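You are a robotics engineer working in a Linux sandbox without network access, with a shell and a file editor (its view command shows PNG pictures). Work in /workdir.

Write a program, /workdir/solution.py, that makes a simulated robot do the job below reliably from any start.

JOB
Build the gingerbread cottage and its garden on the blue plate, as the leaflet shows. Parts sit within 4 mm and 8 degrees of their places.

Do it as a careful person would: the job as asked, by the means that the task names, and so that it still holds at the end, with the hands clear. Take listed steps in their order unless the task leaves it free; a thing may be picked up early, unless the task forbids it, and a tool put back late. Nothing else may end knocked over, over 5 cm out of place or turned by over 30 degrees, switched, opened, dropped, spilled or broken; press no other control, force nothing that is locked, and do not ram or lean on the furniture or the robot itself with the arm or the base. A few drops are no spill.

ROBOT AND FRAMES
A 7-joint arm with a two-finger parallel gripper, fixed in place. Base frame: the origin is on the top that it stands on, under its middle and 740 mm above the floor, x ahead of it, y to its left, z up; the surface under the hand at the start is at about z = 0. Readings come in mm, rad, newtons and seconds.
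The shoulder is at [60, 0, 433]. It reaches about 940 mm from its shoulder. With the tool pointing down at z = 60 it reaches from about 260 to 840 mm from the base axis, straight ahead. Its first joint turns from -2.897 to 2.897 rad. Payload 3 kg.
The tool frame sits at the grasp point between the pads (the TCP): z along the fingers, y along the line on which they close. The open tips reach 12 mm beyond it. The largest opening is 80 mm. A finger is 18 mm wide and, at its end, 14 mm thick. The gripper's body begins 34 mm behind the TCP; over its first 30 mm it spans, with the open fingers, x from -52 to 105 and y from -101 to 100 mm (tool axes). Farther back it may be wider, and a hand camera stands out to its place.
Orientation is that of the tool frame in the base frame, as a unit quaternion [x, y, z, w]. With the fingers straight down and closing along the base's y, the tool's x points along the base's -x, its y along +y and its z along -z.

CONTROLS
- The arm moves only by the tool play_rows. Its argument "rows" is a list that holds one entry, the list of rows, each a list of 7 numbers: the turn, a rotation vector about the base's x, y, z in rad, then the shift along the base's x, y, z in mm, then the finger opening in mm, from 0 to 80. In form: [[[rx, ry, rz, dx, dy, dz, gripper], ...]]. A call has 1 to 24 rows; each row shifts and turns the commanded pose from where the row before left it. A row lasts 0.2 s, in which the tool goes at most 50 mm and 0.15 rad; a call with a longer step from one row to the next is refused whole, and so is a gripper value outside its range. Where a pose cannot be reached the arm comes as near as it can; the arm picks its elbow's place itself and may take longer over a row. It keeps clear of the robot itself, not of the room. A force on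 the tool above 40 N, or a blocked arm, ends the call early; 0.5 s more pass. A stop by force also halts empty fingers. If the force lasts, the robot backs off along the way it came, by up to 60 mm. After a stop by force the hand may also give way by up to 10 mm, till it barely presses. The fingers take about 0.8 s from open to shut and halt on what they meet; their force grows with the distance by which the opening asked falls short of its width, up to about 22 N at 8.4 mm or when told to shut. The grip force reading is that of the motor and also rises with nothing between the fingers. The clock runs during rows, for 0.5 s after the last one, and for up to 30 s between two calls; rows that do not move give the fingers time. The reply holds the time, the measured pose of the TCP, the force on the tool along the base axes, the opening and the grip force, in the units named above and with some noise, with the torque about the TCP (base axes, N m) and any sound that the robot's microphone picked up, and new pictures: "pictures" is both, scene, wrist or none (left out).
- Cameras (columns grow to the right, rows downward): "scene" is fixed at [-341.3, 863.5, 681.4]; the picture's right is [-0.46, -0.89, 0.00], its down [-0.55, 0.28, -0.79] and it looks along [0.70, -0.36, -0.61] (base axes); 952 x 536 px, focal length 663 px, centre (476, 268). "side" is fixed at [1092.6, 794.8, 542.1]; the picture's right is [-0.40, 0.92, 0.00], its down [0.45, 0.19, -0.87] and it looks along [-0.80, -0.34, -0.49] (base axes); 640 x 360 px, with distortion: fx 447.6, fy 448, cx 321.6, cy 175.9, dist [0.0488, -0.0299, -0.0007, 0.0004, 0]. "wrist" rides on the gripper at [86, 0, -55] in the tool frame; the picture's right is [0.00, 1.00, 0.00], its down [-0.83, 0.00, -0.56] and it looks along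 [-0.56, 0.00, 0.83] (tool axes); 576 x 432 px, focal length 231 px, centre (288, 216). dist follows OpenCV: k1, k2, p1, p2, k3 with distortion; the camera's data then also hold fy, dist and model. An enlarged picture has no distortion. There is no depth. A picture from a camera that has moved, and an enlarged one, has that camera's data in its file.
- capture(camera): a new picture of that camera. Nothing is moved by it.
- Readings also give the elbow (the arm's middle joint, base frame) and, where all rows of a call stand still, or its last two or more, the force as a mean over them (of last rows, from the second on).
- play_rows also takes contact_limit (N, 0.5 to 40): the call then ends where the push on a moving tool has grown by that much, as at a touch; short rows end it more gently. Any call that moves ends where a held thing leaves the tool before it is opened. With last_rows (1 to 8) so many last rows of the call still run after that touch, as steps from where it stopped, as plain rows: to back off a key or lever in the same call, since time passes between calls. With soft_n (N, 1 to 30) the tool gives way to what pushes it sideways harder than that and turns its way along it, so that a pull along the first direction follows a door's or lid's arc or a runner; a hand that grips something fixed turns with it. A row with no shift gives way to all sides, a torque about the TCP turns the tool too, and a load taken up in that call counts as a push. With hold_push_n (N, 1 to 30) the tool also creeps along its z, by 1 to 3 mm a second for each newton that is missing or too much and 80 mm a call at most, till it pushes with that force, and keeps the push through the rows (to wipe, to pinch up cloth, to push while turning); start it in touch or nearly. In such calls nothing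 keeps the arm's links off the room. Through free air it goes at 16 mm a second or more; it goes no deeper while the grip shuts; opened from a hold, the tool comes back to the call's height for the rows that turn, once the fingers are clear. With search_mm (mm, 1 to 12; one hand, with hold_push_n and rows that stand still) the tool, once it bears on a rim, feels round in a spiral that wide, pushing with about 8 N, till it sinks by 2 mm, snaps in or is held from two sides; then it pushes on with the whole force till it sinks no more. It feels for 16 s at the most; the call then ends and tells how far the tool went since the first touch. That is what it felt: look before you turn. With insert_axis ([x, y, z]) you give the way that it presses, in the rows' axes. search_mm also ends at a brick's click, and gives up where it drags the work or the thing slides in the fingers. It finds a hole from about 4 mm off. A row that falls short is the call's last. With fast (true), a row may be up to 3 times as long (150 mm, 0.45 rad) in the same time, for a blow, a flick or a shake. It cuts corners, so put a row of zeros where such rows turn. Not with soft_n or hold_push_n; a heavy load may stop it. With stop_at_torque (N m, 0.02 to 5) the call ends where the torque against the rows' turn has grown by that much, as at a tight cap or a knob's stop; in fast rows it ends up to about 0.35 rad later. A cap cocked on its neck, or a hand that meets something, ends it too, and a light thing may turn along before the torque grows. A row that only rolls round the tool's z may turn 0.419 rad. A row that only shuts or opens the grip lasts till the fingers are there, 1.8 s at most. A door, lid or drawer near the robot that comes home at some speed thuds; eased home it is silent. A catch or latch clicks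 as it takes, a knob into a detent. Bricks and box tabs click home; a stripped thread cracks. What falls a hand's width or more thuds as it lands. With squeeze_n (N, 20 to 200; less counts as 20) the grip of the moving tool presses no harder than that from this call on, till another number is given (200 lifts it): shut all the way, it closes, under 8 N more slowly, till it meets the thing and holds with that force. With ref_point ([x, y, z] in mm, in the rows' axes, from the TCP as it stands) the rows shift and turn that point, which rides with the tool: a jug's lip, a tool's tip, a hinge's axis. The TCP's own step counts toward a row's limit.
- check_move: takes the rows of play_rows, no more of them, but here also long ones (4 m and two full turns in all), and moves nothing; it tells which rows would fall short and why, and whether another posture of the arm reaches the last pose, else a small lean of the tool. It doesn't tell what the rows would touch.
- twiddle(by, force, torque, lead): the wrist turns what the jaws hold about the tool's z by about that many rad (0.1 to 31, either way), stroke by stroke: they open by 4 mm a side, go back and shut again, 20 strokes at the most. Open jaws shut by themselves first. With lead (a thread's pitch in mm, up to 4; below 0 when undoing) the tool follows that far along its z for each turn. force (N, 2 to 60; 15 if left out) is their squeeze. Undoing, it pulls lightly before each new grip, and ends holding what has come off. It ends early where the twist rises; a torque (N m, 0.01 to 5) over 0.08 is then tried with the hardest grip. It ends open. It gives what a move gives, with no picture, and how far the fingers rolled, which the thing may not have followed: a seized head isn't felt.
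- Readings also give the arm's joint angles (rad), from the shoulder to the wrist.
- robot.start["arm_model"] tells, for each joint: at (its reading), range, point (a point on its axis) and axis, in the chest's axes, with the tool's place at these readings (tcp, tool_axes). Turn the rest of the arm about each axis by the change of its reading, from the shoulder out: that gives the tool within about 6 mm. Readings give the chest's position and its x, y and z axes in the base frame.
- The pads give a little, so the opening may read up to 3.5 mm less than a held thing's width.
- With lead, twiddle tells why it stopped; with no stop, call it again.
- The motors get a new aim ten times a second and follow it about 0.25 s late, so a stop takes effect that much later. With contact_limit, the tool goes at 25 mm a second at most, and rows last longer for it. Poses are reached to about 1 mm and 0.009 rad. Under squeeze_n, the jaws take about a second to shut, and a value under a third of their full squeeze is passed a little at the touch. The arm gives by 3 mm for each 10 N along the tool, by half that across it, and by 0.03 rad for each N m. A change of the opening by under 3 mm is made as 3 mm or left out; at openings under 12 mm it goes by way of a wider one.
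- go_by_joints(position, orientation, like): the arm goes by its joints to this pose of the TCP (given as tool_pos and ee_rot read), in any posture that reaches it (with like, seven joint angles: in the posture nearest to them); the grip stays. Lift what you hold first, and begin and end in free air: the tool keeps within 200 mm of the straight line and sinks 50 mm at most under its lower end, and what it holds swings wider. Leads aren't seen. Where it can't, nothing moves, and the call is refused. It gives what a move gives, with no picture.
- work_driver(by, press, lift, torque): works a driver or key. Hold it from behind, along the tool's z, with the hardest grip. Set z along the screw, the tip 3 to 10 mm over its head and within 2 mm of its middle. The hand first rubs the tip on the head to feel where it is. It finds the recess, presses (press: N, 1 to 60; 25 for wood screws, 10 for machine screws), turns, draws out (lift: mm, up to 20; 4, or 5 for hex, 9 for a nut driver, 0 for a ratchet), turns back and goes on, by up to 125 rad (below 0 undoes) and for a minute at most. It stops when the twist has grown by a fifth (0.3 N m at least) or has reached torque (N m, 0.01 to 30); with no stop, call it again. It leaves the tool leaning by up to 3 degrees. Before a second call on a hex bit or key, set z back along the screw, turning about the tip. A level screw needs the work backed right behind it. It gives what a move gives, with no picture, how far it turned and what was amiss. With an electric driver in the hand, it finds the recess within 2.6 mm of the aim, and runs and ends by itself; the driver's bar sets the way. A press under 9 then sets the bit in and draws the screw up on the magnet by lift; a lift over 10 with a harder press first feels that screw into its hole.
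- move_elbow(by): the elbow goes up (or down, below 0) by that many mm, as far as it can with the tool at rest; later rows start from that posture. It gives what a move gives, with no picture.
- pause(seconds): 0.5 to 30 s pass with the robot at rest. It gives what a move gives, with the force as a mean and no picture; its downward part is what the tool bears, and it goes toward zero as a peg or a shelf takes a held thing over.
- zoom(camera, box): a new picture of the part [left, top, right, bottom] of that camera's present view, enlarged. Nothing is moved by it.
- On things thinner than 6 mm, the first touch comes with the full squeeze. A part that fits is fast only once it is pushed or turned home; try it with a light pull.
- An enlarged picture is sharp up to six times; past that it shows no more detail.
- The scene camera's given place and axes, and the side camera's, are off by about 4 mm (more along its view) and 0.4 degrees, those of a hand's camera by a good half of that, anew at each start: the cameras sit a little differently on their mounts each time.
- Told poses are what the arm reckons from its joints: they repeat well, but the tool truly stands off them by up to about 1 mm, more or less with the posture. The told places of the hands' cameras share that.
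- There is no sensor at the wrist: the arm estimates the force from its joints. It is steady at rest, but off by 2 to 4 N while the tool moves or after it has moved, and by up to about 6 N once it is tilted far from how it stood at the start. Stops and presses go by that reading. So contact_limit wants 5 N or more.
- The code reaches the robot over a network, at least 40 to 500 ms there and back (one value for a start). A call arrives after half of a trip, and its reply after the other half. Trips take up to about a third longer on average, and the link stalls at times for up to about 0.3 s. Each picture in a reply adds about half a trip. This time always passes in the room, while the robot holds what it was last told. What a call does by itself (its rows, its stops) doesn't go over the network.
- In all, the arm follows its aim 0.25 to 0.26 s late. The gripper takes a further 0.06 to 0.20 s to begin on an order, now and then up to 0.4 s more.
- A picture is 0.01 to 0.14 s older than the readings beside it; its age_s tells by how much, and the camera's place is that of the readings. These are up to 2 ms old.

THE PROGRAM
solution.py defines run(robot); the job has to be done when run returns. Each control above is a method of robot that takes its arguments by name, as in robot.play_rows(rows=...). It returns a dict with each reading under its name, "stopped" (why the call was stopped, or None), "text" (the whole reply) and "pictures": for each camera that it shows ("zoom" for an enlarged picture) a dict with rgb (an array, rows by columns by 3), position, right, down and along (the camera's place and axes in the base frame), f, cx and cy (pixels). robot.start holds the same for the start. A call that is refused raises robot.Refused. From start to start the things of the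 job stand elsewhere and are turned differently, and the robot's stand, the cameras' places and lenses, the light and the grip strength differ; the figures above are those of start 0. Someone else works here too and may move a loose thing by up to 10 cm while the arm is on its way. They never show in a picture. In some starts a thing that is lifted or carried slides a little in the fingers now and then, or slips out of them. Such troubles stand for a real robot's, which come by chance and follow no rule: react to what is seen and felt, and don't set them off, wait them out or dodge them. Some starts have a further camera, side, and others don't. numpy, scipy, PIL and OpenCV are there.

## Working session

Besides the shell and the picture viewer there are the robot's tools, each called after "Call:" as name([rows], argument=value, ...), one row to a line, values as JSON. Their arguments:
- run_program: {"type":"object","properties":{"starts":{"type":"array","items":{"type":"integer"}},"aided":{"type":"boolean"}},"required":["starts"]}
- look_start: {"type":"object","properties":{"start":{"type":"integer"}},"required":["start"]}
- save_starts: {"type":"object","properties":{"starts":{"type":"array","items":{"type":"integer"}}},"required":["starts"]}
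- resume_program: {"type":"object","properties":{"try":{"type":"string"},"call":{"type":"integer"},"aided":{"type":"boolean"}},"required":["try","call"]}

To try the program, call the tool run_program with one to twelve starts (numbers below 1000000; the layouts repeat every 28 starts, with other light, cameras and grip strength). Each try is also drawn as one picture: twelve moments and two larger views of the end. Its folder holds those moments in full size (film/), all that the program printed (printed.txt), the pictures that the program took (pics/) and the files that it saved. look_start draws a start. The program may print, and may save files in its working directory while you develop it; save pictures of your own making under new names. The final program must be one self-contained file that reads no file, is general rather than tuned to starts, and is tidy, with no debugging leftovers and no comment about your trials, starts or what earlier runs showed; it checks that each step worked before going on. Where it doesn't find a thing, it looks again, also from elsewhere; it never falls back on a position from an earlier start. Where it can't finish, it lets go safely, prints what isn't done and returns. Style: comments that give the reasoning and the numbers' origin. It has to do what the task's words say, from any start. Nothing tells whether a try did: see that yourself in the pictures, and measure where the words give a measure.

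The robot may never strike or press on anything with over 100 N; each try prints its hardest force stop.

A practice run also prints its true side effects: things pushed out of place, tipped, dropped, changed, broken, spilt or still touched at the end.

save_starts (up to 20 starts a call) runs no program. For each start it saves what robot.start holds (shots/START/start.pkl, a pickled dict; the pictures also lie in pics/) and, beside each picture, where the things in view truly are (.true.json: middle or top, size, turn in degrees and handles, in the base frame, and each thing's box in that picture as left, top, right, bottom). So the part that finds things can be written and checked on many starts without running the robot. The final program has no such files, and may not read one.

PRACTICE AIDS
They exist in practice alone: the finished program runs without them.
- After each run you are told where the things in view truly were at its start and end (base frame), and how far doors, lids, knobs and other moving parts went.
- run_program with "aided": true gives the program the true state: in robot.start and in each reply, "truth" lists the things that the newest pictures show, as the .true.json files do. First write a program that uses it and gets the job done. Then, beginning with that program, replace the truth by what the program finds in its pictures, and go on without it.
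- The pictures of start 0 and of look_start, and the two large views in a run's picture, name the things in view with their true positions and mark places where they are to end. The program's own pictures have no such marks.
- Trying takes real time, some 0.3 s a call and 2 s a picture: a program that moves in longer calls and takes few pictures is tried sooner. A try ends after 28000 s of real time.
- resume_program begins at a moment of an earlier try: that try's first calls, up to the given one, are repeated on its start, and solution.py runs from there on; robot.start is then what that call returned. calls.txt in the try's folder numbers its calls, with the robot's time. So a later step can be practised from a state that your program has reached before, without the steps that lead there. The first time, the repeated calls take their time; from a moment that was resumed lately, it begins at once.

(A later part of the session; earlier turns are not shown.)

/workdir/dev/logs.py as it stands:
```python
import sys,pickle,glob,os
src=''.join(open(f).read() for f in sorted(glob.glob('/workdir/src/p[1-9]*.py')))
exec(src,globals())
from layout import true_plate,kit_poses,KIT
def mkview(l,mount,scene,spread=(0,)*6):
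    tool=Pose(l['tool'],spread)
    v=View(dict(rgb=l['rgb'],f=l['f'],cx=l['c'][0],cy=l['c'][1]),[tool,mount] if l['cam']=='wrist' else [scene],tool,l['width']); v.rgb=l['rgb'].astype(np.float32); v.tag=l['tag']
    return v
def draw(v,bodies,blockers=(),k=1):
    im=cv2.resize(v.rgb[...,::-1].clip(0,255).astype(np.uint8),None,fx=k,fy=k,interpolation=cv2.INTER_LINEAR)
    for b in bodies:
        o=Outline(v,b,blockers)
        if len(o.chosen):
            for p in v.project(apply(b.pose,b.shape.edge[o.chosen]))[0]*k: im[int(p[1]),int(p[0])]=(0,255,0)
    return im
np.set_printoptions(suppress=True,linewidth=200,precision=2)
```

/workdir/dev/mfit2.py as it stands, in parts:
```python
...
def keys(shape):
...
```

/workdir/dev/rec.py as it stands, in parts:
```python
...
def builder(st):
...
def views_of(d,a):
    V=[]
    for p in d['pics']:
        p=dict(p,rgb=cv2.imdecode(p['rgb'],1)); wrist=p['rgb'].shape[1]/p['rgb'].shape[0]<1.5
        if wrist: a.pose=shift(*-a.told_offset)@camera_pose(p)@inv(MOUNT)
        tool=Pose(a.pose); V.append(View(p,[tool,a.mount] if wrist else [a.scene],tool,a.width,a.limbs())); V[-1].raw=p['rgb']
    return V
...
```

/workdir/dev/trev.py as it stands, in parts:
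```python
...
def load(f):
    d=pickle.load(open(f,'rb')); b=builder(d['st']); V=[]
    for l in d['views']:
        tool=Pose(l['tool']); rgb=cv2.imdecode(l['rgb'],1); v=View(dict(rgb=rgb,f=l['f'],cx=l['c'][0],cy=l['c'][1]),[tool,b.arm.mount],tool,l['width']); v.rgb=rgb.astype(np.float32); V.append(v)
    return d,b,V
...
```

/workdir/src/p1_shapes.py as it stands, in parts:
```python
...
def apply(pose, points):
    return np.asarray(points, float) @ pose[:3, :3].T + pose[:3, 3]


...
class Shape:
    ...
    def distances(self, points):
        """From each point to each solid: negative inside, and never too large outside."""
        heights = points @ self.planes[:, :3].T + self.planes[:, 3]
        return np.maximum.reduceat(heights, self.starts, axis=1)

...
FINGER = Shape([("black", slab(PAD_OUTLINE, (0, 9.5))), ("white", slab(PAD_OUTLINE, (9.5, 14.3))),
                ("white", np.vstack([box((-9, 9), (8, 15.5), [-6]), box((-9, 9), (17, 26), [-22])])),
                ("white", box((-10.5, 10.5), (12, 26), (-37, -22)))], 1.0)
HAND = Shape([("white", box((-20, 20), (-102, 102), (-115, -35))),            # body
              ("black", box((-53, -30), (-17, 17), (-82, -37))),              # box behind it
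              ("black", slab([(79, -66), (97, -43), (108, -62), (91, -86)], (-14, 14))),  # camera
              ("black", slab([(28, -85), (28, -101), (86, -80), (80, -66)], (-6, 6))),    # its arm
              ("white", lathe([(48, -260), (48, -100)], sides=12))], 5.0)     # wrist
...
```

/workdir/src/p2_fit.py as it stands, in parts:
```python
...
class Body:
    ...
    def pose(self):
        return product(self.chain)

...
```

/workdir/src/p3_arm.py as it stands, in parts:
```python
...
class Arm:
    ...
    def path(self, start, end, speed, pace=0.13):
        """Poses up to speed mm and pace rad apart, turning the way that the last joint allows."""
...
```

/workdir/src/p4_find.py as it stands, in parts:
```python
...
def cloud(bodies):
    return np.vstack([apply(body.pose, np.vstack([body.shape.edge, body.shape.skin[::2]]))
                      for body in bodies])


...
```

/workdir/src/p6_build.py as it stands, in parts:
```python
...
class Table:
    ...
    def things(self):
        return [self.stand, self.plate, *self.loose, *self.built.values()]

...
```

Call:
run_program(starts=[17,19,21,23], aided=true)

```text
start 17: the program ran to its end; ended at 1029 s after 822 calls; force stops 1, the hardest at 40 N; side effects: none; picture: runs/057_start17/film.png
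truly, at the start (base frame, mm): cottage plate middle [315.0, 457.0, 28.0], turned -180.0 degrees; gingerbread gable middle [550.0, 414.0, 67.0], turned -180.0 degrees; gingerbread gable middle [551.0, 364.0, 67.0], turned -180.0 degrees; gingerbread wall middle [550.0, 514.0, 46.0], turned -180.0 degrees; gingerbread wall middle [550.0, 464.0, 46.0], turned -180.0 degrees; gingerbread roof panel middle [80.0, 410.0, 42.0], turned -180.0 degrees; gingerbread roof panel middle [81.0, 360.0, 42.0], turned -180.0 degrees; wafer ridge middle [314.0, 617.0, 23.0], turned -90.0 degrees; orange gumdrop middle [144.0, 591.0, 17.0], turned -180.0 degrees; orange gumdrop middle [89.0, 590.0, 17.0], turned -180.0 degrees; orange gumdrop middle [34.0, 590.0, 17.0], turned -180.0 degrees; biscuit door middle [80.0, 510.0, 39.0], turned -180.0 degrees; biscuit tree middle [114.0, 461.0, 53.0], turned -180.0 degrees; biscuit tree middle [46.0, 460.0, 53.0], turned -180.0 degrees; fudge chimney middle [-44.0, 369.0, 71.0], turned -180.0 degrees; peppermint post middle [654.0, 595.0, 28.0], turned -180.0 degrees
truly, at the end (base frame, mm): cottage plate middle [315.0, 456.0, 28.0], turned -179.0 degrees; gingerbread gable middle [-73.0, 612.0, 62.0], turned 158.0 degrees; gingerbread gable middle [316.0, 397.0, 70.0], turned 180.0 degrees; gingerbread wall middle [317.0, 483.0, 54.0], turned 34.0 degrees; gingerbread wall middle [359.0, 439.0, 49.0], turned 91.0 degrees; gingerbread roof panel middle [80.0, 410.0, 42.0], turned -180.0 degrees; gingerbread roof panel middle [81.0, 360.0, 42.0], turned -180.0 degrees; wafer ridge middle [314.0, 617.0, 23.0], turned -90.0 degrees; orange gumdrop middle [144.0, 591.0, 17.0], turned -180.0 degrees; orange gumdrop middle [89.0, 590.0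, 17.0], turned -180.0 degrees; orange gumdrop middle [34.0, 590.0, 17.0], turned -180.0 degrees; biscuit door middle [80.0, 510.0, 39.0], turned -180.0 degrees; biscuit tree middle [114.0, 461.0, 53.0], turned -180.0 degrees; biscuit tree middle [46.0, 460.0, 53.0], turned -180.0 degrees; fudge chimney middle [-44.0, 369.0, 71.0], turned -180.0 degrees; peppermint post middle [654.0, 595.0, 28.0], turned -180.0 degrees
T 1 it did not go in; T 1 it did not go in; T 1 it did not go in; T 1 it did not go in; T 1 it did not go in; T 1 it did not go in; FF wall; T 1 stopped in row 6: the ; T 1 stopped in row 5: the ; T 1 stopped in row 5: the ; T 1 stopped in row 7: the ; T 1 stopped in row 5: the ; T 1 stopped in row 6: the ; T 1 stopped in row 6: the ; T 1 stopped in row 5: the ; T 1 stopped in row 6: the ; FAILED 
built 2

start 19: the program ran to its end; ended at 728 s after 417 calls; force stops 0; side effects: none; picture: runs/057_start19/film.png
truly, at the start (base frame, mm): cottage plate middle [283.0, 458.0, 28.0], turned -179.0 degrees; gingerbread gable middle [519.0, 417.0, 67.0], turned -179.0 degrees; gingerbread gable middle [520.0, 367.0, 67.0], turned -179.0 degrees; gingerbread wall middle [517.0, 517.0, 46.0], turned -179.0 degrees; gingerbread wall middle [518.0, 467.0, 46.0], turned -179.0 degrees; gingerbread roof panel middle [49.0, 409.0, 42.0], turned -179.0 degrees; gingerbread roof panel middle [50.0, 359.0, 42.0], turned -179.0 degrees; wafer ridge middle [281.0, 618.0, 23.0], turned -89.0 degrees; orange gumdrop middle [111.0, 590.0, 17.0], turned -179.0 degrees; orange gumdrop middle [56.0, 590.0, 17.0], turned -179.0 degrees; orange gumdrop middle [1.0, 589.0, 17.0], turned -179.0 degrees; biscuit door middle [47.0, 509.0, 39.0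], turned -179.0 degrees; biscuit tree middle [82.0, 460.0, 53.0], turned -179.0 degrees; biscuit tree middle [14.0, 459.0, 53.0], turned -179.0 degrees; fudge chimney middle [-75.0, 368.0, 71.0], turned -179.0 degrees; peppermint post middle [621.0, 598.0, 28.0], turned -179.0 degrees
truly, at the end (base frame, mm): cottage plate middle [283.0, 458.0, 28.0], turned -179.0 degrees; gingerbread gable middle [282.0, 485.0, 70.0], turned -179.0 degrees; gingerbread gable middle [284.0, 399.0, 70.0], turned -179.0 degrees; gingerbread wall middle [267.0, 441.0, 32.0], turned 174.0 degrees; gingerbread wall middle [327.0, 442.0, 49.0], turned 91.0 degrees; gingerbread roof panel middle [49.0, 409.0, 42.0], turned -179.0 degrees; gingerbread roof panel middle [50.0, 359.0, 42.0], turned -179.0 degrees; wafer ridge middle [281.0, 618.0, 23.0], turned -89.0 degrees; orange gumdrop middle [111.0, 590.0, 17.0], turned -179.0 degrees; orange gumdrop middle [56.0, 590.0, 17.0], turned -179.0 degrees; orange gumdrop middle [1.0, 589.0, 17.0], turned -179.0 degrees; biscuit door middle [47.0, 509.0, 39.0], turned -179.0 degrees; biscuit tree middle [82.0, 460.0, 53.0], turned -179.0 degrees; biscuit tree middle [14.0, 459.0, 53.0], turned -179.0 degrees; fudge chimney middle [-75.0, 368.0, 71.0], turned -179.0 degrees; peppermint post middle [621.0, 598.0, 28.0], turned -179.0 degrees
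T 3 none can be reached; T 3 none can be reached; FAILED 
built 3

start 21: the program ran to its end; ended at 1649 s after 1098 calls; force stops 1, the hardest at 40 N; side effects: none; picture: runs/057_start21/film.png
truly, at the start (base frame, mm): cottage plate middle [323.0, 460.0, 28.0], turned 179.0 degrees; gingerbread gable middle [558.0, 412.0, 67.0], turned 179.0 degrees; gingerbread gable middle [557.0, 362.0, 67.0], turned 179.0 degrees; gingerbread wall middle [559.0, 512.0, 46.0], turned 179.0 degrees; gingerbread wall middle [558.0, 462.0, 46.0], turned 179.0 degrees; gingerbread roof panel middle [88.0, 418.0, 42.0], turned 179.0 degrees; gingerbread roof panel middle [87.0, 368.0, 42.0], turned 179.0 degrees; wafer ridge middle [326.0, 620.0, 23.0], turned -91.0 degrees; orange gumdrop middle [155.0, 598.0, 17.0], turned 179.0 degrees; orange gumdrop middle [100.0, 598.0, 17.0], turned 179.0 degrees; orange gumdrop middle [45.0, 599.0, 17.0], turned 179.0 degrees; biscuit door middle [89.0, 518.0, 39.0], turned 179.0 degrees; biscuit tree middle [122.0, 468.0, 53.0], turned 179.0 degrees; biscuit tree middle [54.0, 469.0, 53.0], turned 179.0 degrees; fudge chimney middle [-38.0, 380.0, 71.0], turned 179.0 degrees; peppermint post middle [665.0, 590.0, 28.0], turned 179.0 degrees
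truly, at the end (base frame, mm): cottage plate middle [323.0, 460.0, 28.0], turned 179.0 degrees; gingerbread gable middle [324.0, 488.0, 70.0], turned 179.0 degrees; gingerbread gable middle [323.0, 402.0, 70.0], turned 179.0 degrees; gingerbread wall middle [367.0, 444.0, 49.0], turned 89.0 degrees; gingerbread wall middle [280.0, 445.0, 49.0], turned -91.0 degrees; gingerbread roof panel middle [283.0, 445.0, 103.0], turned 89.0 degrees; gingerbread roof panel middle [364.0, 443.0, 103.0], turned 89.0 degrees; wafer ridge middle [325.0, 593.0, 23.0], turned -98.0 degrees; orange gumdrop middle [155.0, 598.0, 17.0], turned 179.0 degrees; orange gumdrop middle [100.0, 598.0, 17.0], turned 179.0 degrees; orange gumdrop middle [45.0, 599.0, 17.0], turned 179.0 degrees; biscuit door middle [307.0, 535.0, 42.0], turned 180.0 degrees; biscuit tree middle [471.0, 435.0, 30.0], turned -1.0 degrees; biscuit tree middle [222.0, 412.0, 56.0], turned 180.0 degrees; fudge chimney middle [292.0, 368.0, 79.0], turned 179.0 degrees; peppermint post middle [249.0, 554.0, 36.0], turned 165.0 degrees
FF wall; T 6 none can be reached; T 6 none can be reached; SKIP 6; T 11 none can be reached; T 11 none can be reached; SKIP 11; T 13 none can be reached; T 13 none can be reached; SKIP 13; T 16 stopped in row 5: the ; T 16 stopped in row 5: the ; T 19 none can be reached; T 19 none can be reached; SKIP 19; built 13

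start 23: the program ran to its end; ended at 1862 s after 1099 calls; force stops 1, the hardest at 40 N; side effects: none; picture: runs/057_start23/film.png
truly, at the start (base frame, mm): cottage plate middle [336.0, 455.0, 28.0], turned 179.0 degrees; gingerbread gable middle [570.0, 406.0, 67.0], turned 179.0 degrees; gingerbread gable middle [570.0, 356.0, 67.0], turned 179.0 degrees; gingerbread wall middle [572.0, 506.0, 46.0], turned 179.0 degrees; gingerbread wall middle [571.0, 456.0, 46.0], turned 179.0 degrees; gingerbread roof panel middle [101.0, 413.0, 42.0], turned 179.0 degrees; gingerbread roof panel middle [100.0, 363.0, 42.0], turned 179.0 degrees; wafer ridge middle [338.0, 615.0, 23.0], turned -91.0 degrees; orange gumdrop middle [168.0, 592.0, 17.0], turned 179.0 degrees; orange gumdrop middle [113.0, 593.0, 17.0], turned 179.0 degrees; orange gumdrop middle [58.0, 594.0, 17.0], turned 179.0 degrees; biscuit door middle [102.0, 513.0, 39.0], turned 179.0 degrees; biscuit tree middle [135.0, 462.0, 53.0], turned 179.0 degrees; biscuit tree middle [67.0, 463.0, 53.0], turned 179.0 degrees; fudge chimney middle [-25.0, 375.0, 71.0], turned 179.0 degrees; peppermint post middle [678.0, 585.0, 28.0], turned 179.0 degrees
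truly, at the end (base frame, mm): cottage plate middle [336.0, 454.0, 28.0], turned 179.0 degrees; gingerbread gable middle [337.0, 482.0, 70.0], turned 179.0 degrees; gingerbread gable middle [335.0, 395.0, 70.0], turned 179.0 degrees; gingerbread wall middle [380.0, 437.0, 49.0], turned 90.0 degrees; gingerbread wall middle [292.0, 439.0, 49.0], turned -91.0 degrees; gingerbread roof panel middle [295.0, 439.0, 103.0], turned 89.0 degrees; gingerbread roof panel middle [377.0, 437.0, 103.0], turned 89.0 degrees; wafer ridge middle [336.0, 438.0, 127.0], turned 0.0 degrees; orange gumdrop middle [168.0, 592.0, 17.0], turned 179.0 degrees; orange gumdrop middle [144.0, 561.0, 17.0], turned -27.0 degrees; orange gumdrop middle [336.0, 402.0, 141.0], turned 179.0 degrees; biscuit door middle [90.0, 528.0, 39.0], turned -177.0 degrees; biscuit tree middle [130.0, 472.0, 53.0], turned -177.0 degrees; biscuit tree middle [62.0, 468.0, 53.0], turned -177.0 degrees; fudge chimney middle [-25.0, 375.0, 71.0], turned 179.0 degrees; peppermint post middle [678.0, 585.0, 28.0], turned 179.0 degrees
T 8 stopped in row 6: the ; T 8 stopped in row 5: the ; T 8 stopped in row 4: the ; T 8 stopped in row 5: the ; T 8 stopped in row 6: the ; SKIP 8; T 9 stopped in row 5: the ; T 9 stopped in row 5: the ; T 9 stopped in row 5: the ; T 9 stopped in row 5: the ; T 9 stopped in row 5: the ; T 9 stopped in row 5: the ; T 9 stopped in row 5: the ; FAILED the gumdrop cannot be put in its place
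built 8
```

```bash
cd /workdir; cat > dev/sum.sh <<'E'
#!/bin/bash
# sum.sh run fromcall tocall
awk -v a=$2 -v b=$3 '$1>=a && $1<=b' runs/$1/log.txt | grep 'FORCED\|seek\|STEP\|TROUBLE\|plan\|STOP\|FAIL\|loose 0.[0-6]\|review\|built\|SKIP' | sed 's/  */ /g; s/real.*//; s/\(unbuilt [^]]*\]\).*/\1/; s/plate \[[^]]*\] sl \[[^]]*\]//; s/stopped in row/row/; s/the force on the tool//; s/play_rows //; s/\. / /g; s/\.\]/]/g; s/\.0,/,/g' | grep -v 'dropped {} unbuilt \[\]\|TROUBLE.*\(forced\|row\)' | cut -d' ' -f1,3- | cut -c1-${4:-125}
E
chmod +x dev/sum.sh; dev/sum.sh 057_start17 50 520 | head -70
```

```text
 56 seek 22 missing [] 54s
 56 STEP 0 gable 
 89 plan g0 0.0 seat 0.5s
 124 built 0.89 0.96  part [-0.4 -0.1 0.2 -0 0.1 0.1] ERR [ 0 0 -1] tilt 0/0
 124 STEP 1 gable 
 128 plan g0 0.0 seat 0.9s
115 FORCED DROP [-108.2 6.7 59.6]
134 seek 1 missing [] 8s ('gable', [-108, 7, -0.0], 'ERR [-0 0 -0] tilt 0/0')
134 STEP 1 gable 
136 plan g0 0.4 seat 1.1s
165 built 0.90 0.95  part [-0.1 -0.4 0.1 -0 0.1 0.2] ERR [ 0 -0 -1] tilt 0/0
165 STEP 2 wall 
167 plan g0 0.9 seat 0.4s
228 built 0.91 0.97  part [0 0.7 0.3 0.9 0.3 0.4] ERR [-1 -0 -1] tilt 0/1
228 STEP 3 wall 
230 plan g0 1.1 seat 0.5s
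253 FORCED DROP [ 25.8 11.6 138.7]
272 review dropped {} unbuilt [1, 0]
272 seek 1 missing [] 8s ('wall', [27, 16, 13.0], 'ERR [ 1 1 -2] tilt 43/45')
272 STEP 0 gable 
276 plan g0 0.4 seat 0.8s
325 built 0.90 0.97  part [-0 0.3 0.2 0 0 0.1] ERR [ 1 0 -1] tilt 0/0
325 STEP 1 gable 
327 plan g3 4.2 seat 1.1s
357 TROUBLE gable it did not go in [ 33.3 -28.5 76.1]
360 STOP row 4: the held thing left the tool [-1.2, 1.9, -2.0] [282.8, 481.5, 105.2] 7.8 3.9
376 TROUBLE gable it did not go in [ 34.6 -29 66.3]
379 STOP row 4: the held thing left the tool [-1.5, 3.1, -1.4] [281.2, 481.5, 98.0] 7.8 4.4
392 STOP row 8: touch [-3.4, 3.1, 4.9] [276.4, 487.4, 76.6] 8.1 4.8
395 TROUBLE gable it did not go in [ 38 -31.4 60.3]
399 STOP row 4: the held thing left the tool [-1.3, 1.5, 0.6] [280.6, 482.2, 118.0] 7.8 3.9
422 built 0.91 0.93  part [ 0.2 1.1 -0.8 -0.2 -0.1 0 ] ERR [-1 0 -0] tilt 0/0
436 review dropped {'wall': 1} unbuilt []
436 seek 1 missing [] 7s ('wall', [26, -10, 40.0], 'ERR [0 1 0] tilt 90/89')
436 STEP 1 gable 
439 plan g0 0.9 seat 0.9s
466 STOP row 4: the held thing left the tool [0, 1.2, 1.6] [315.2, 483.7, 113.0] 7.8 3.6
467 STOP row 5: touch [-1.4, 2.1, 3.2] [315.8, 484.1, 108.7] 7.8 4.0
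470 TROUBLE gable it did not go in [ -0.9 -27.7 92.8]
485 STOP row 7: touch [0, 2.7, 3.4] [312.5, 487.8, 100.4] 8.1 4.5
488 TROUBLE gable it did not go in [ 2.3 -31.6 83.6]
492 STOP row 5: the held thing left the tool [-0.7, 1.2, 0.0] [314.1, 482.9, 154.0] 7.8 4.4
503 STOP row 7: touch [0.1, 3.2, 2.5] [314.8, 484.6, 105.3] 9.4 9.6
506 TROUBLE gable it did not go in [ 0.1 -28.6 88.7]
510 STOP row 7: the held thing left the tool [-1.2, 1, 1.1] [313, 481.4, 179.3] 7.8 4.2
```

```bash
cd /workdir; dev/sum.sh 057_start19 250 520 | grep -A8 'STEP 3' | head -12; echo; dev/sum.sh 057_start21 50 1200 | grep -v ' built 0.[89]\| built 1.0\|plan g. [0-4]\.. seat' | awk '!(/STEP/ && $0==p) {print} {p=$0}' | grep -v STEP | head -64
```

```text
380 STEP 3 wall 
381 TROUBLE wall none can be reached [ 0.9 -0.2 242.8]
396 seek 0 missing [] 0s
396 STEP 3 wall 
398 TROUBLE wall none can be reached [ -0.5 -0 243.7]
413 seek 0 missing [] 0s
413 FAILED 
417 END 

 64 seek 22 missing [] 60s
118 FORCED DROP [-217.1 40 38.8]
137 review dropped {'wall': 1} unbuilt []
137 seek 1 missing ['wall'] 16s ('gable', [-216, 40, 13.0], 'ERR [ 1 -0 -1] tilt 45/45')
137 FINDFAIL wall 0 0.23 ERR [ 0 -0 -1] tilt 15/14
139 plan g3 10.5 seat 2.0s
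188 FORCED DROP [-148.3 -22.5 93.8]
207 seek 1 missing [] 7s ('wall', [-153, -21, -1.0], 'ERR [1 0 0] tilt 3/3')
306 seek 0 missing [] 1s
353 FORCED DROP [234.4 44.5 65.7]
375 seek 1 missing [] 8s ('roof panel', [212, 100, 13.0], 'ERR [ 0 -0 -1] tilt 90/90')
379 plan g17 11.4 seat 0.8s
425 FORCED DROP [ -0.2 -146.5 78 ]
444 seek 1 missing [] 8s ('ridge', [-0, -132, -8.0], 'ERR [0 1 0] tilt 0/0')
445 TROUBLE ridge none can be reached [ 0.2 -0.4 243.5]
460 seek 0 missing [] 0s
461 TROUBLE ridge none can be reached [ -0.3 -0.1 243.4]
476 seek 0 missing [] 0s
476 SKIPPED 6
491 FORCED DROP [340 84.6 26.6]
512 seek 1 missing [] 8s ('chimney', [349, 83, -8.0], 'ERR [ 0 -0 -0] tilt 0/0')
547 plan g0 6.7 seat 0.6s
559 FORCED DROP [ 19.4 -74.1 101.9]
578 seek 1 missing [] 8s ('door', [18, -75, 1.0], 'ERR [ 1 0 -0] tilt 0/0')
579 TROUBLE door none can be reached [ 0 0.3 243.6]
594 seek 0 missing [] 1s
595 TROUBLE door none can be reached [ 0.7 0.5 243.3]
610 seek 0 missing [] 1s
610 SKIPPED 11
670 FORCED DROP [ 13.4 23 139.8]
689 seek 1 missing [] 7s ('tree', [-188, 23, 17.0], 'ERR [ 0 0 -1] tilt 94/93')
690 TROUBLE tree none can be reached [ 0.3 -0.6 243.4]
705 seek 0 missing [] 0s
706 TROUBLE tree none can be reached [ -0.6 -0.7 243.2]
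721 seek 0 missing [] 0s
721 SKIPPED 13
780 plan g1 5.8 seat 2.2s
790 FORCED DROP [-279.9 -133.8 43 ]
812 seek 1 missing [] 4s ('post', [-270, -143, -3.0], 'ERR! [ 60 -26 14] tilt 0/89')
814 plan g4 18.8 seat 2.1s
820 STOP row 5:  passed its limit at 40 N (the readings are from after the stop) [0.1, 1.9, 2.4] [593.7, 599.7, 26.6] 20.5 0.
845 seek 0 missing [] 0s
847 plan g6 14.1 seat 1.9s
853 STOP row 5: touch [-1.8, 2, 2.4] [597.9, 603, 22.3] 19.8 0.2
877 seek 0 missing [] 0s
880 plan g6 17.0 seat 1.9s
927 plan g1 5.9 seat 3.1s
980 FORCED DROP [209.7 -33.6 38.8]
999 seek 1 missing [] 7s ('stem', [210, -34, -3.0], '')
1003 plan g0 6.6 seat 3.1s
1046 FORCED DROP [-80.8 -32.9 135.2]
1065 seek 1 missing [] 4s ('cap', [-151, -39, 13.0], '')
1066 TROUBLE cap none can be reached [ -0.3 0.8 243.3]
1081 seek 0 missing [] 1s
1082 TROUBLE cap none can be reached [ -0.3 -0.6 245 ]
1097 seek 0 missing [] 1s
1097 SKIPPED 19
1098 END 
```

```bash
cd /workdir; dev/sum.sh 057_start23 50 1200 | grep -v ' built 0.[89]\| built 1.0\|plan g. [0-4]\.. seat' | grep -v STEP | head -48;  dev/sum.sh 057_start17 520 900 | grep -v STEP | head -20
```

```text
 75 seek 22 missing [] 59s
120 FORCED DROP [-217 38.9 38.9]
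139 review dropped {'wall': 1} unbuilt []
139 seek 2 missing [] 15s ('gable', [-216, 48, 5.0], 'ERR [-0 1 -1] tilt 46/46') ('wall', [-235, -4, -1.0], 'ERR [-0 -0 -0] t
141 plan g3 11.2 seat 2.2s
252 FORCED DROP [-239 -3.4 41.2]
272 seek 1 missing [] 9s ('wall', [-234, -5, -2.0], 'ERR [-0 0 0] tilt 14/14')
355 seek 0 missing [] 1s
444 FORCED DROP [230.5 45.4 72.4]
467 seek 1 missing [] 8s ('roof panel', [205, 44, -2.0], 'ERR [-1 1 -0] tilt 14/13')
525 FORCED DROP [ 0.1 -52.4 138.8]
544 seek 1 missing [] 8s ('ridge', [71, -113, 8.0], 'ERR [-0 0 -0] tilt 85/85')
547 plan g49 14.9 ('REST', [327, 37, 50, 31, 86, -31.0]) 0.9s
591 built nan 0.94  part [-0.4 -2.3 0.1 -0.8 -0.1 0.2] ERR [-0 1 -0] tilt 90/90
594 plan g1 11.1 ('REST', [381, -146, -8, -0, -0, -145.0]) 1.0s
630 built nan 0.90  part [ 0.3 0 0.4 -0.1 -0.1 -0 ] ERR [-1 1 0] tilt 0/0
632 plan g0 5.1 seat 0.4s
706 FORCED DROP [ 58.9 -24.9 153 ]
725 seek 1 missing [] 6s ('gumdrop', [171, 2, 5.0], 'ERR [-0 0 -0] tilt 119/105')
727 plan g5 5.6 ('REST', [233, -139, 1, 80, -49, -49.0]) 2.7s
733 STOP row 6: touch [-0.6, -0.9, -1.4] [174.1, 456.1, 25.4] 25.5 0.0
755 seek 0 missing [] 0s
758 plan g3 6.7 ('REST', [225, -140, 1, 62, 79, 79.0]) 2.3s
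764 STOP row 5:  passed its limit at 40 N (the readings are from after the stop) [-1.4, -0.2, -0.6] [174.3, 455.5, 25.5] 24.7
783 seek 0 missing [] 0s
787 plan g3 6.2 ('REST', [189, -111, 1, 26, 113, 113.0]) 2.7s
821 plan g11 23.4 seat 1.7s
827 STOP row 4: touch [0.1, -1.1, 1.6] [144.6, 554.9, 33.5] 25.5 0.0
846 seek 0 missing [] 1s
848 plan g11 22.7 seat 2.8s
854 STOP row 5: touch [-0.5, -2.2, 1.2] [145, 558.9, 26.9] 25.3 0.0
873 review dropped {'rack': 1, 'tree': 2, 'door': 1} unbuilt []
873 seek 4 missing [] 20s ('tree', [207, -26, -3.0], 'ERR [-1 0 1] tilt 14/14') ('tree', [275, -21, -3.0], 'ERR [-1 0 1] tilt
875 plan g11 22.8 seat 2.5s
881 STOP row 6: touch [-0.9, -3.3, 3.5] [145.4, 557.8, 27.2] 25.3 0.4
900 seek 0 missing [] 1s
900 SKIPPED 8
903 plan g2 17.3 seat 2.8s
909 STOP row 5: touch [-1.8, -1.9, 3.7] [144.1, 557.5, 27.0] 24.7 0.0
928 seek 0 missing [] 1s
931 plan g2 18.5 seat 2.6s
937 STOP row 5: touch [-2.5, -0.8, 2.9] [143.1, 557.1, 27.1] 24.9 0.0
956 seek 0 missing [] 1s
958 plan g2 18.3 seat 3.0s
964 STOP row 5: touch [-2.1, -1.2, 1.6] [143.7, 558.1, 27.0] 25.3 0.0
983 seek 0 missing [] 1s
986 plan g2 20.1 seat 2.5s
992 STOP row 5: touch [-0.9, -1, 2.6] [143.6, 555.9, 27.0] 25.8 0.1
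531 built nan 0.80  part [-0.9 -6.7 -0.2 0.4 0.8 1.1] ERR [ 0 1 -1] tilt 1/1
545 review dropped {'wall': 1} unbuilt []
545 seek 0 missing ['wall'] 8s
545 FINDFAIL wall 0 0.27 ERR [ 0 -0 -0] tilt 90/90
547 plan g0 0.6 seat 0.6s
583 STOP row 6: touch [0.3, 0.8, 5.4] [314.1, 484.3, 160.9] 7.8 3.4
586 STOP row 3: the held thing left the tool [-0.6, 1, 1.0] [313.9, 482.1, 173.7] 7.8 3.4
593 STOP row 5: touch [0.7, -0.5, 5.9] [313.9, 483.3, 162.9] 7.8 3.6
602 STOP row 5: touch [-0.6, 1, 6.4] [314.7, 484.4, 161.4] 7.6 2.8
605 STOP row 4: the held thing left the tool [-0.4, 1.4, -0.2] [314.6, 480.4, 185.4] 7.8 3.4
625 built nan 0.98  part [ 0.4 -0.3 -0.5 0.1 -0.3 0.1] ERR [ 0 -0 -1] tilt 0/0
639 seek 0 missing [] 0s
642 plan g0 0.5 seat 1.1s
664 STOP row 7:  passed its limit at 40 N (the readings are from after the stop) [0.8, 0.4, 7.1] [315.1, 485.5, 159.4] 7.8 4.
667 STOP row 4: the held thing left the tool [-0.3, 1.6, 0.2] [315.2, 482.6, 188.2] 7.8 3.7
674 STOP row 5: touch [-0.5, -0.2, 5.3] [315.3, 483.7, 163.0] 7.8 3.9
683 STOP row 6: touch [-1, 0.5, 5.5] [315.3, 483.2, 161.6] 7.6 3.9
686 STOP row 2: the held thing left the tool [0.1, 0.8, 0.7] [314.3, 481.9, 165.0] 7.8 3.8
706 built nan 0.92  part [ 0.3 -0.4 -0.2 0.1 0.1 -0 ] ERR [ 0 -0 -1] tilt 0/0
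720 seek 0 missing [] 0s
```

```bash
cd /workdir; ls runs/057_start23 | grep trouble | tr '\n' ' '; ls runs/057_start21 | grep trouble | tr '\n' ' '; awk '$1>=727 && $1<=736' runs/057_start23/log.txt | cut -c1-170; awk '$1>=821 && $1<=829' runs/057_start23/log.txt | cut -c1-170; python3 - <<'E'
import cv2,numpy as np,glob
F=['057_start23/v0735','057_start23/v0829','057_start21/v0822']
ims=[cv2.imread(glob.glob('runs/'+f+'*trouble.jpg')[0]) for f in F]
cv2.imwrite('dev/a.jpg',np.vstack(ims),[1,88])
E
```

```text
v0124_trouble.jpg v0256_trouble.jpg v0448_trouble.jpg v0529_trouble.jpg v0710_trouble.jpg v0735_trouble.jpg v0766_trouble.jpg v0829_trouble.jpg v0856_trouble.jpg v0883_trouble.jpg v0911_trouble.jpg v0939_trouble.jpg v0966_trouble.jpg v0994_trouble.jpg v1022_trouble.jpg v1050_trouble.jpg v1078_trouble.jpg v1097_trouble.jpg v0122_trouble.jpg v0192_trouble.jpg v0357_trouble.jpg v0429_trouble.jpg v0447_trouble.jpg v0463_trouble.jpg v0495_trouble.jpg v0563_trouble.jpg v0581_trouble.jpg v0597_trouble.jpg v0674_trouble.jpg v0692_trouble.jpg v0708_trouble.jpg v0794_trouble.jpg v0822_trouble.jpg v0855_trouble.jpg v0984_trouble.jpg v1050_trouble.jpg v1068_trouble.jpg v1084_trouble.jpg 727 1148  plan g5 5.6 ('REST', [233.0, -139.0, 1.0, 80.0, -49.0, -49.0]) 2.7s
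730 1155  loose 0.84 [-0.1  0.1 -0.5 -1.3] ERR [-0.  0.  0.] tilt 119/106
732 1158  loose 0.85 [ 0.6  0.3 -0.6  1. ] ERR [-1. -0.  1.] tilt 119/109
733 1161 STOP play_rows stopped in row 6: touch [-0.6, -0.9, -1.4] [174.1, 456.1, 25.4] 25.5 0.0
733 1161  move {'speed': 5, 'contact_limit': 10} err [-0.2 -0.2  3.1] [0.1 0.1 0.5] w 25.5 0.0
733 1161 TROUBLE gumdrop stopped in row 6: the force on the tool changed by as much a [162.2  -0.    9.9]
821 1313  plan g11 23.4 seat 1.7s
824 1321  loose 1.00 [ 0.3  0.8  0.1 -0.2] ERR [ 0. -0.  1.] tilt 90/90
826 1324  loose 1.00 [ 0.1 -0.   0.2 -0. ] ERR [ 0. -0.  0.] tilt 90/90
827 1326 STOP play_rows stopped in row 4: touch [0.1, -1.1, 1.6] [144.6, 554.9, 33.5] 25.5 0.0
827 1326  move {'speed': 5, 'contact_limit': 10} err [-0.1 -5.6 11.4] [ 0.1 -0.3 -0.1] w 25.5 0.0
827 1326 TROUBLE gumdrop stopped in row 4: the force on the tool changed by as much a [191.9 -98.5  17.6]
```

View /workdir/dev/a.jpg

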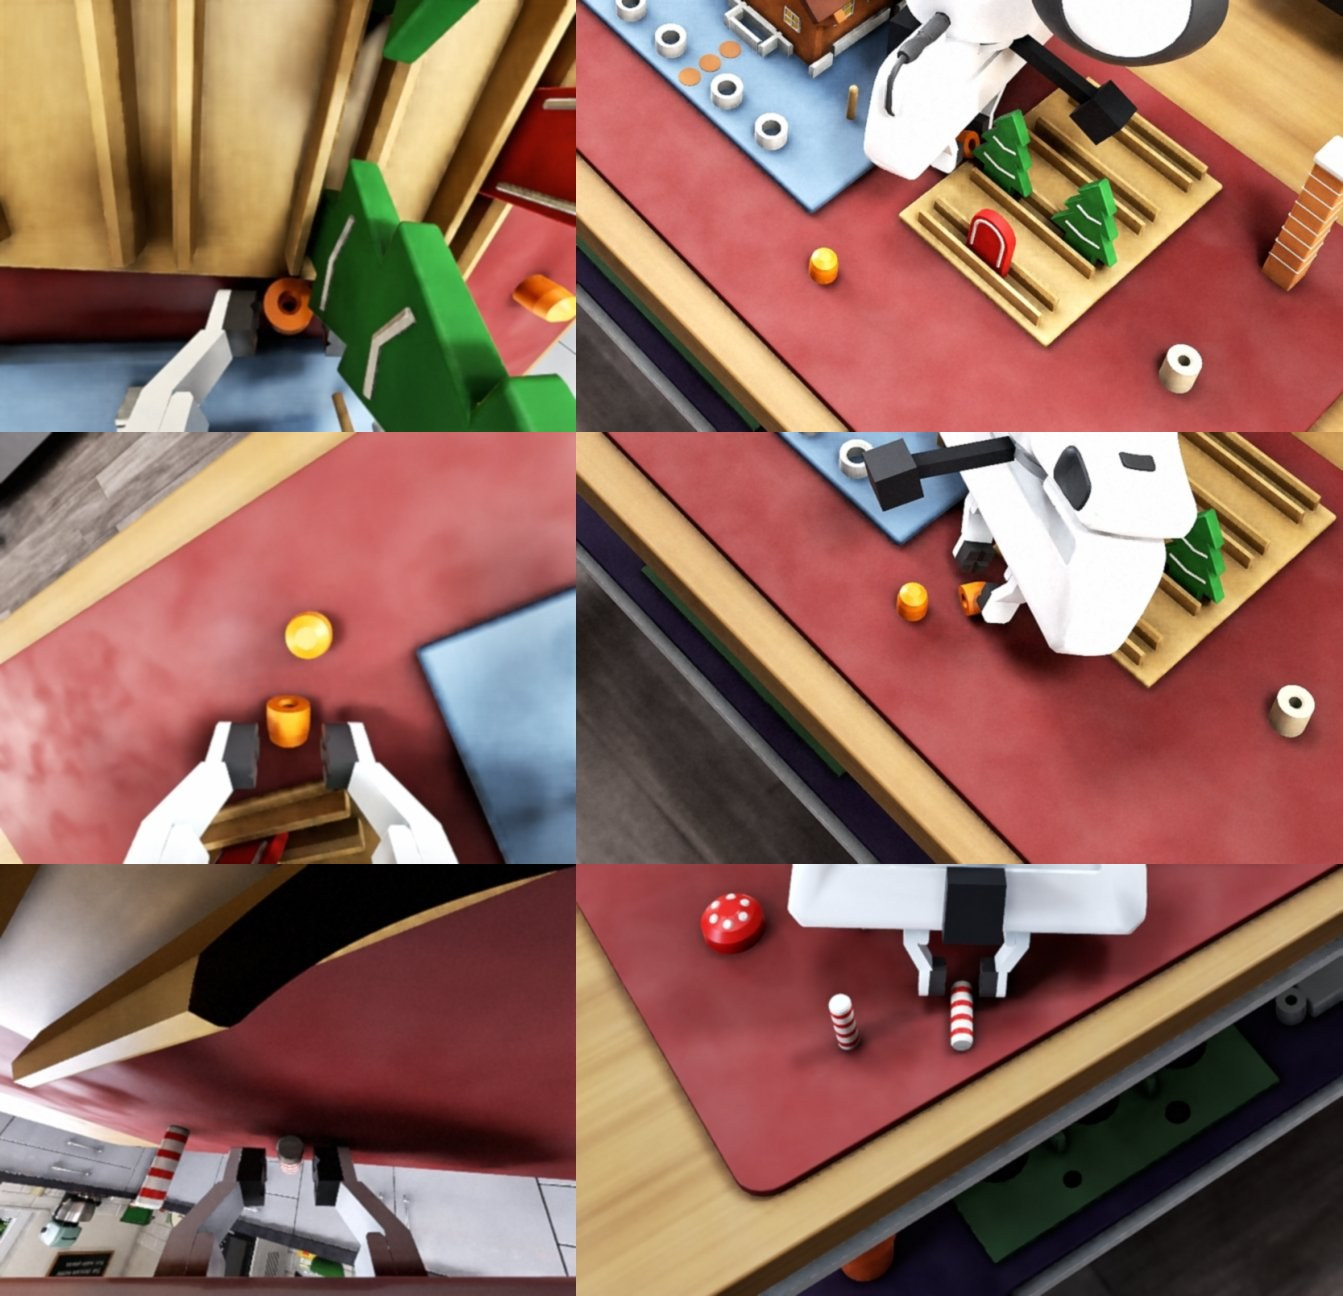

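```bash
cd /workdir/dev; cat > ttouch.py <<'E'
from rec import *
import re
for run in sys.argv[1:]:
  for l in open(f'../runs/{run}/log.txt'):
    if 'STOP' in l and ('touch' in l or '40 N' in l):
        n=int(l.split()[0]); f=f'../runs/{run}/m{n-1:04d}.pkl'
        if not os.path.exists(f): continue
        d=pickle.load(open(f,'rb'))
        if d['tag']!='loose': continue
        b=builder(d['st']); V=views_of(d,b.arm); part=b.loose[d['st']['n']]; pos=eval(re.findall(r'\[[^]]*\]',l)[-1]); w=float(l.split()[-2])
        tool=b.arm.pose.copy(); tool[:3,3]=pos; out=[]
        for t in b.things[1:]:
            P=apply(inv(tool),cloud([t])); D=HAND.distances(P); Q=P.copy(); Q[:,1]=abs(Q[:,1])-w/2; F=FINGER.distances(Q)
            for name,DD in(('hand',D),('fing',F)):
                i,k=np.unravel_index(DD.argmin(),DD.shape)
                if DD.min()<9: out.append((round(float(DD.min()),1),t.kind,name,int(k),P[i].round().astype(int).tolist()))
        print(run[4:],n,'40N' if '40 N' in l else '','floor %.1f'%(apply(tool,HAND.corners)[:,2].min()-b.floor),sorted(out)[:3])
E
python3 ttouch.py 057_start23 057_start21; cd ..; python3 - <<'E'
import pickle
s=pickle.load(open('shots/0/start.pkl','rb')) if __import__('os').path.exists('shots/0/start.pkl') else None
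print(s and s.keys())
E
python3 -c "import mujoco" ; python3 -c "import pybullet"
```

```text
start23 733  floor 34.0 [(3.5, 'gumdrop', 'fing', 0, [1, -9, 9]), (3.6, 'tree', 'fing', 0, [13, 12, -2]), (4.3, 'rack', 'fing', 0, [7, 15, 16])]
start23 764 40N floor 34.3 [(3.2, 'gumdrop', 'fing', 0, [1, 9, 6]), (3.8, 'rack', 'fing', 0, [7, 12, 16]), (4.0, 'tree', 'fing', 0, [13, 12, -2])]
start23 827  floor 31.4 [(-6.5, 'door', 'hand', 1, [-41, -10, -44]), (1.3, 'plate', 'hand', 0, [1, 103, -34]), (3.2, 'tree', 'hand', 1, [-56, 18, -85])]
start23 854  floor 24.3 [(-9.9, 'door', 'hand', 1, [-42, -7, -47]), (2.6, 'plate', 'hand', 0, [2, 105, -41]), (3.7, 'gumdrop', 'fing', 0, [-3, 9, 11])]
start23 881  floor 25.4 [(0.4, 'door', 'hand', 0, [-20, -40, -37]), (2.1, 'rack', 'fing', 0, [-11, 13, 9]), (2.2, 'plate', 'hand', 0, [2, 104, -40])]
start23 909  floor 11.5 [(-2.5, 'door', 'hand', 0, [18, 39, -38]), (0.3, 'rack', 'hand', 2, [97, 14, -43]), (1.0, 'tree', 'hand', 3, [61, -7, -72])]
start23 937  floor 12.0 [(-2.5, 'door', 'hand', 0, [17, 38, -38]), (0.3, 'tree', 'hand', 2, [92, 14, -50]), (0.4, 'rack', 'hand', 2, [97, 12, -43])]
start23 964  floor 12.8 [(-1.1, 'door', 'hand', 0, [19, 38, -39]), (0.1, 'tree', 'hand', 2, [93, 14, -48]), (0.7, 'rack', 'hand', 2, [97, 10, -43])]
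start23 992  floor 11.1 [(-3.1, 'door', 'hand', 0, [17, 40, -39]), (0.1, 'rack', 'hand', 2, [97, 14, -43]), (1.0, 'tree', 'hand', 3, [60, -7, -72])]
start23 1020  floor 12.2 [(-1.4, 'door', 'hand', 0, [19, 37, -38]), (-0.3, 'tree', 'hand', 2, [92, 13, -50]), (0.6, 'rack', 'hand', 2, [96, 9, -43])]
start23 1048  floor 11.8 [(-1.9, 'door', 'hand', 0, [18, 38, -37]), (0.3, 'rack', 'hand', 2, [97, 13, -43]), (0.9, 'tree', 'hand', 2, [91, 15, -50])]
start23 1076  floor 11.2 [(-0.0, 'rack', 'hand', 2, [97, 13, -43]), (0.5, 'tree', 'hand', 2, [91, 14, -50]), (1.3, 'rack', 'fing', 0, [10, -15, 9])]
start21 820 40N floor 8.8 [(-2.6, 'rack', 'hand', 2, [97, 1, -49]), (3.9, 'post', 'fing', 0, [-1, 6, 13])]
start21 853  floor 17.9 [(1.5, 'rack', 'hand', 2, [97, 15, -41]), (3.6, 'post', 'fing', 0, [-9, 6, 12])]
dict_keys(['stopped', 'text', 'clock', 'tool_pos', 'ee_rot', 'wrist_force', 'ft_torque', 'width', 'grasp_force', 'joint angles', 'elbow', 'chest position', 'chest axes', 'pictures', 'arm_model'])Traceback (most recent call last):
  File "<string>", line 1, in <module>
    import pybullet
ModuleNotFoundError: No module named 'pybullet'
```

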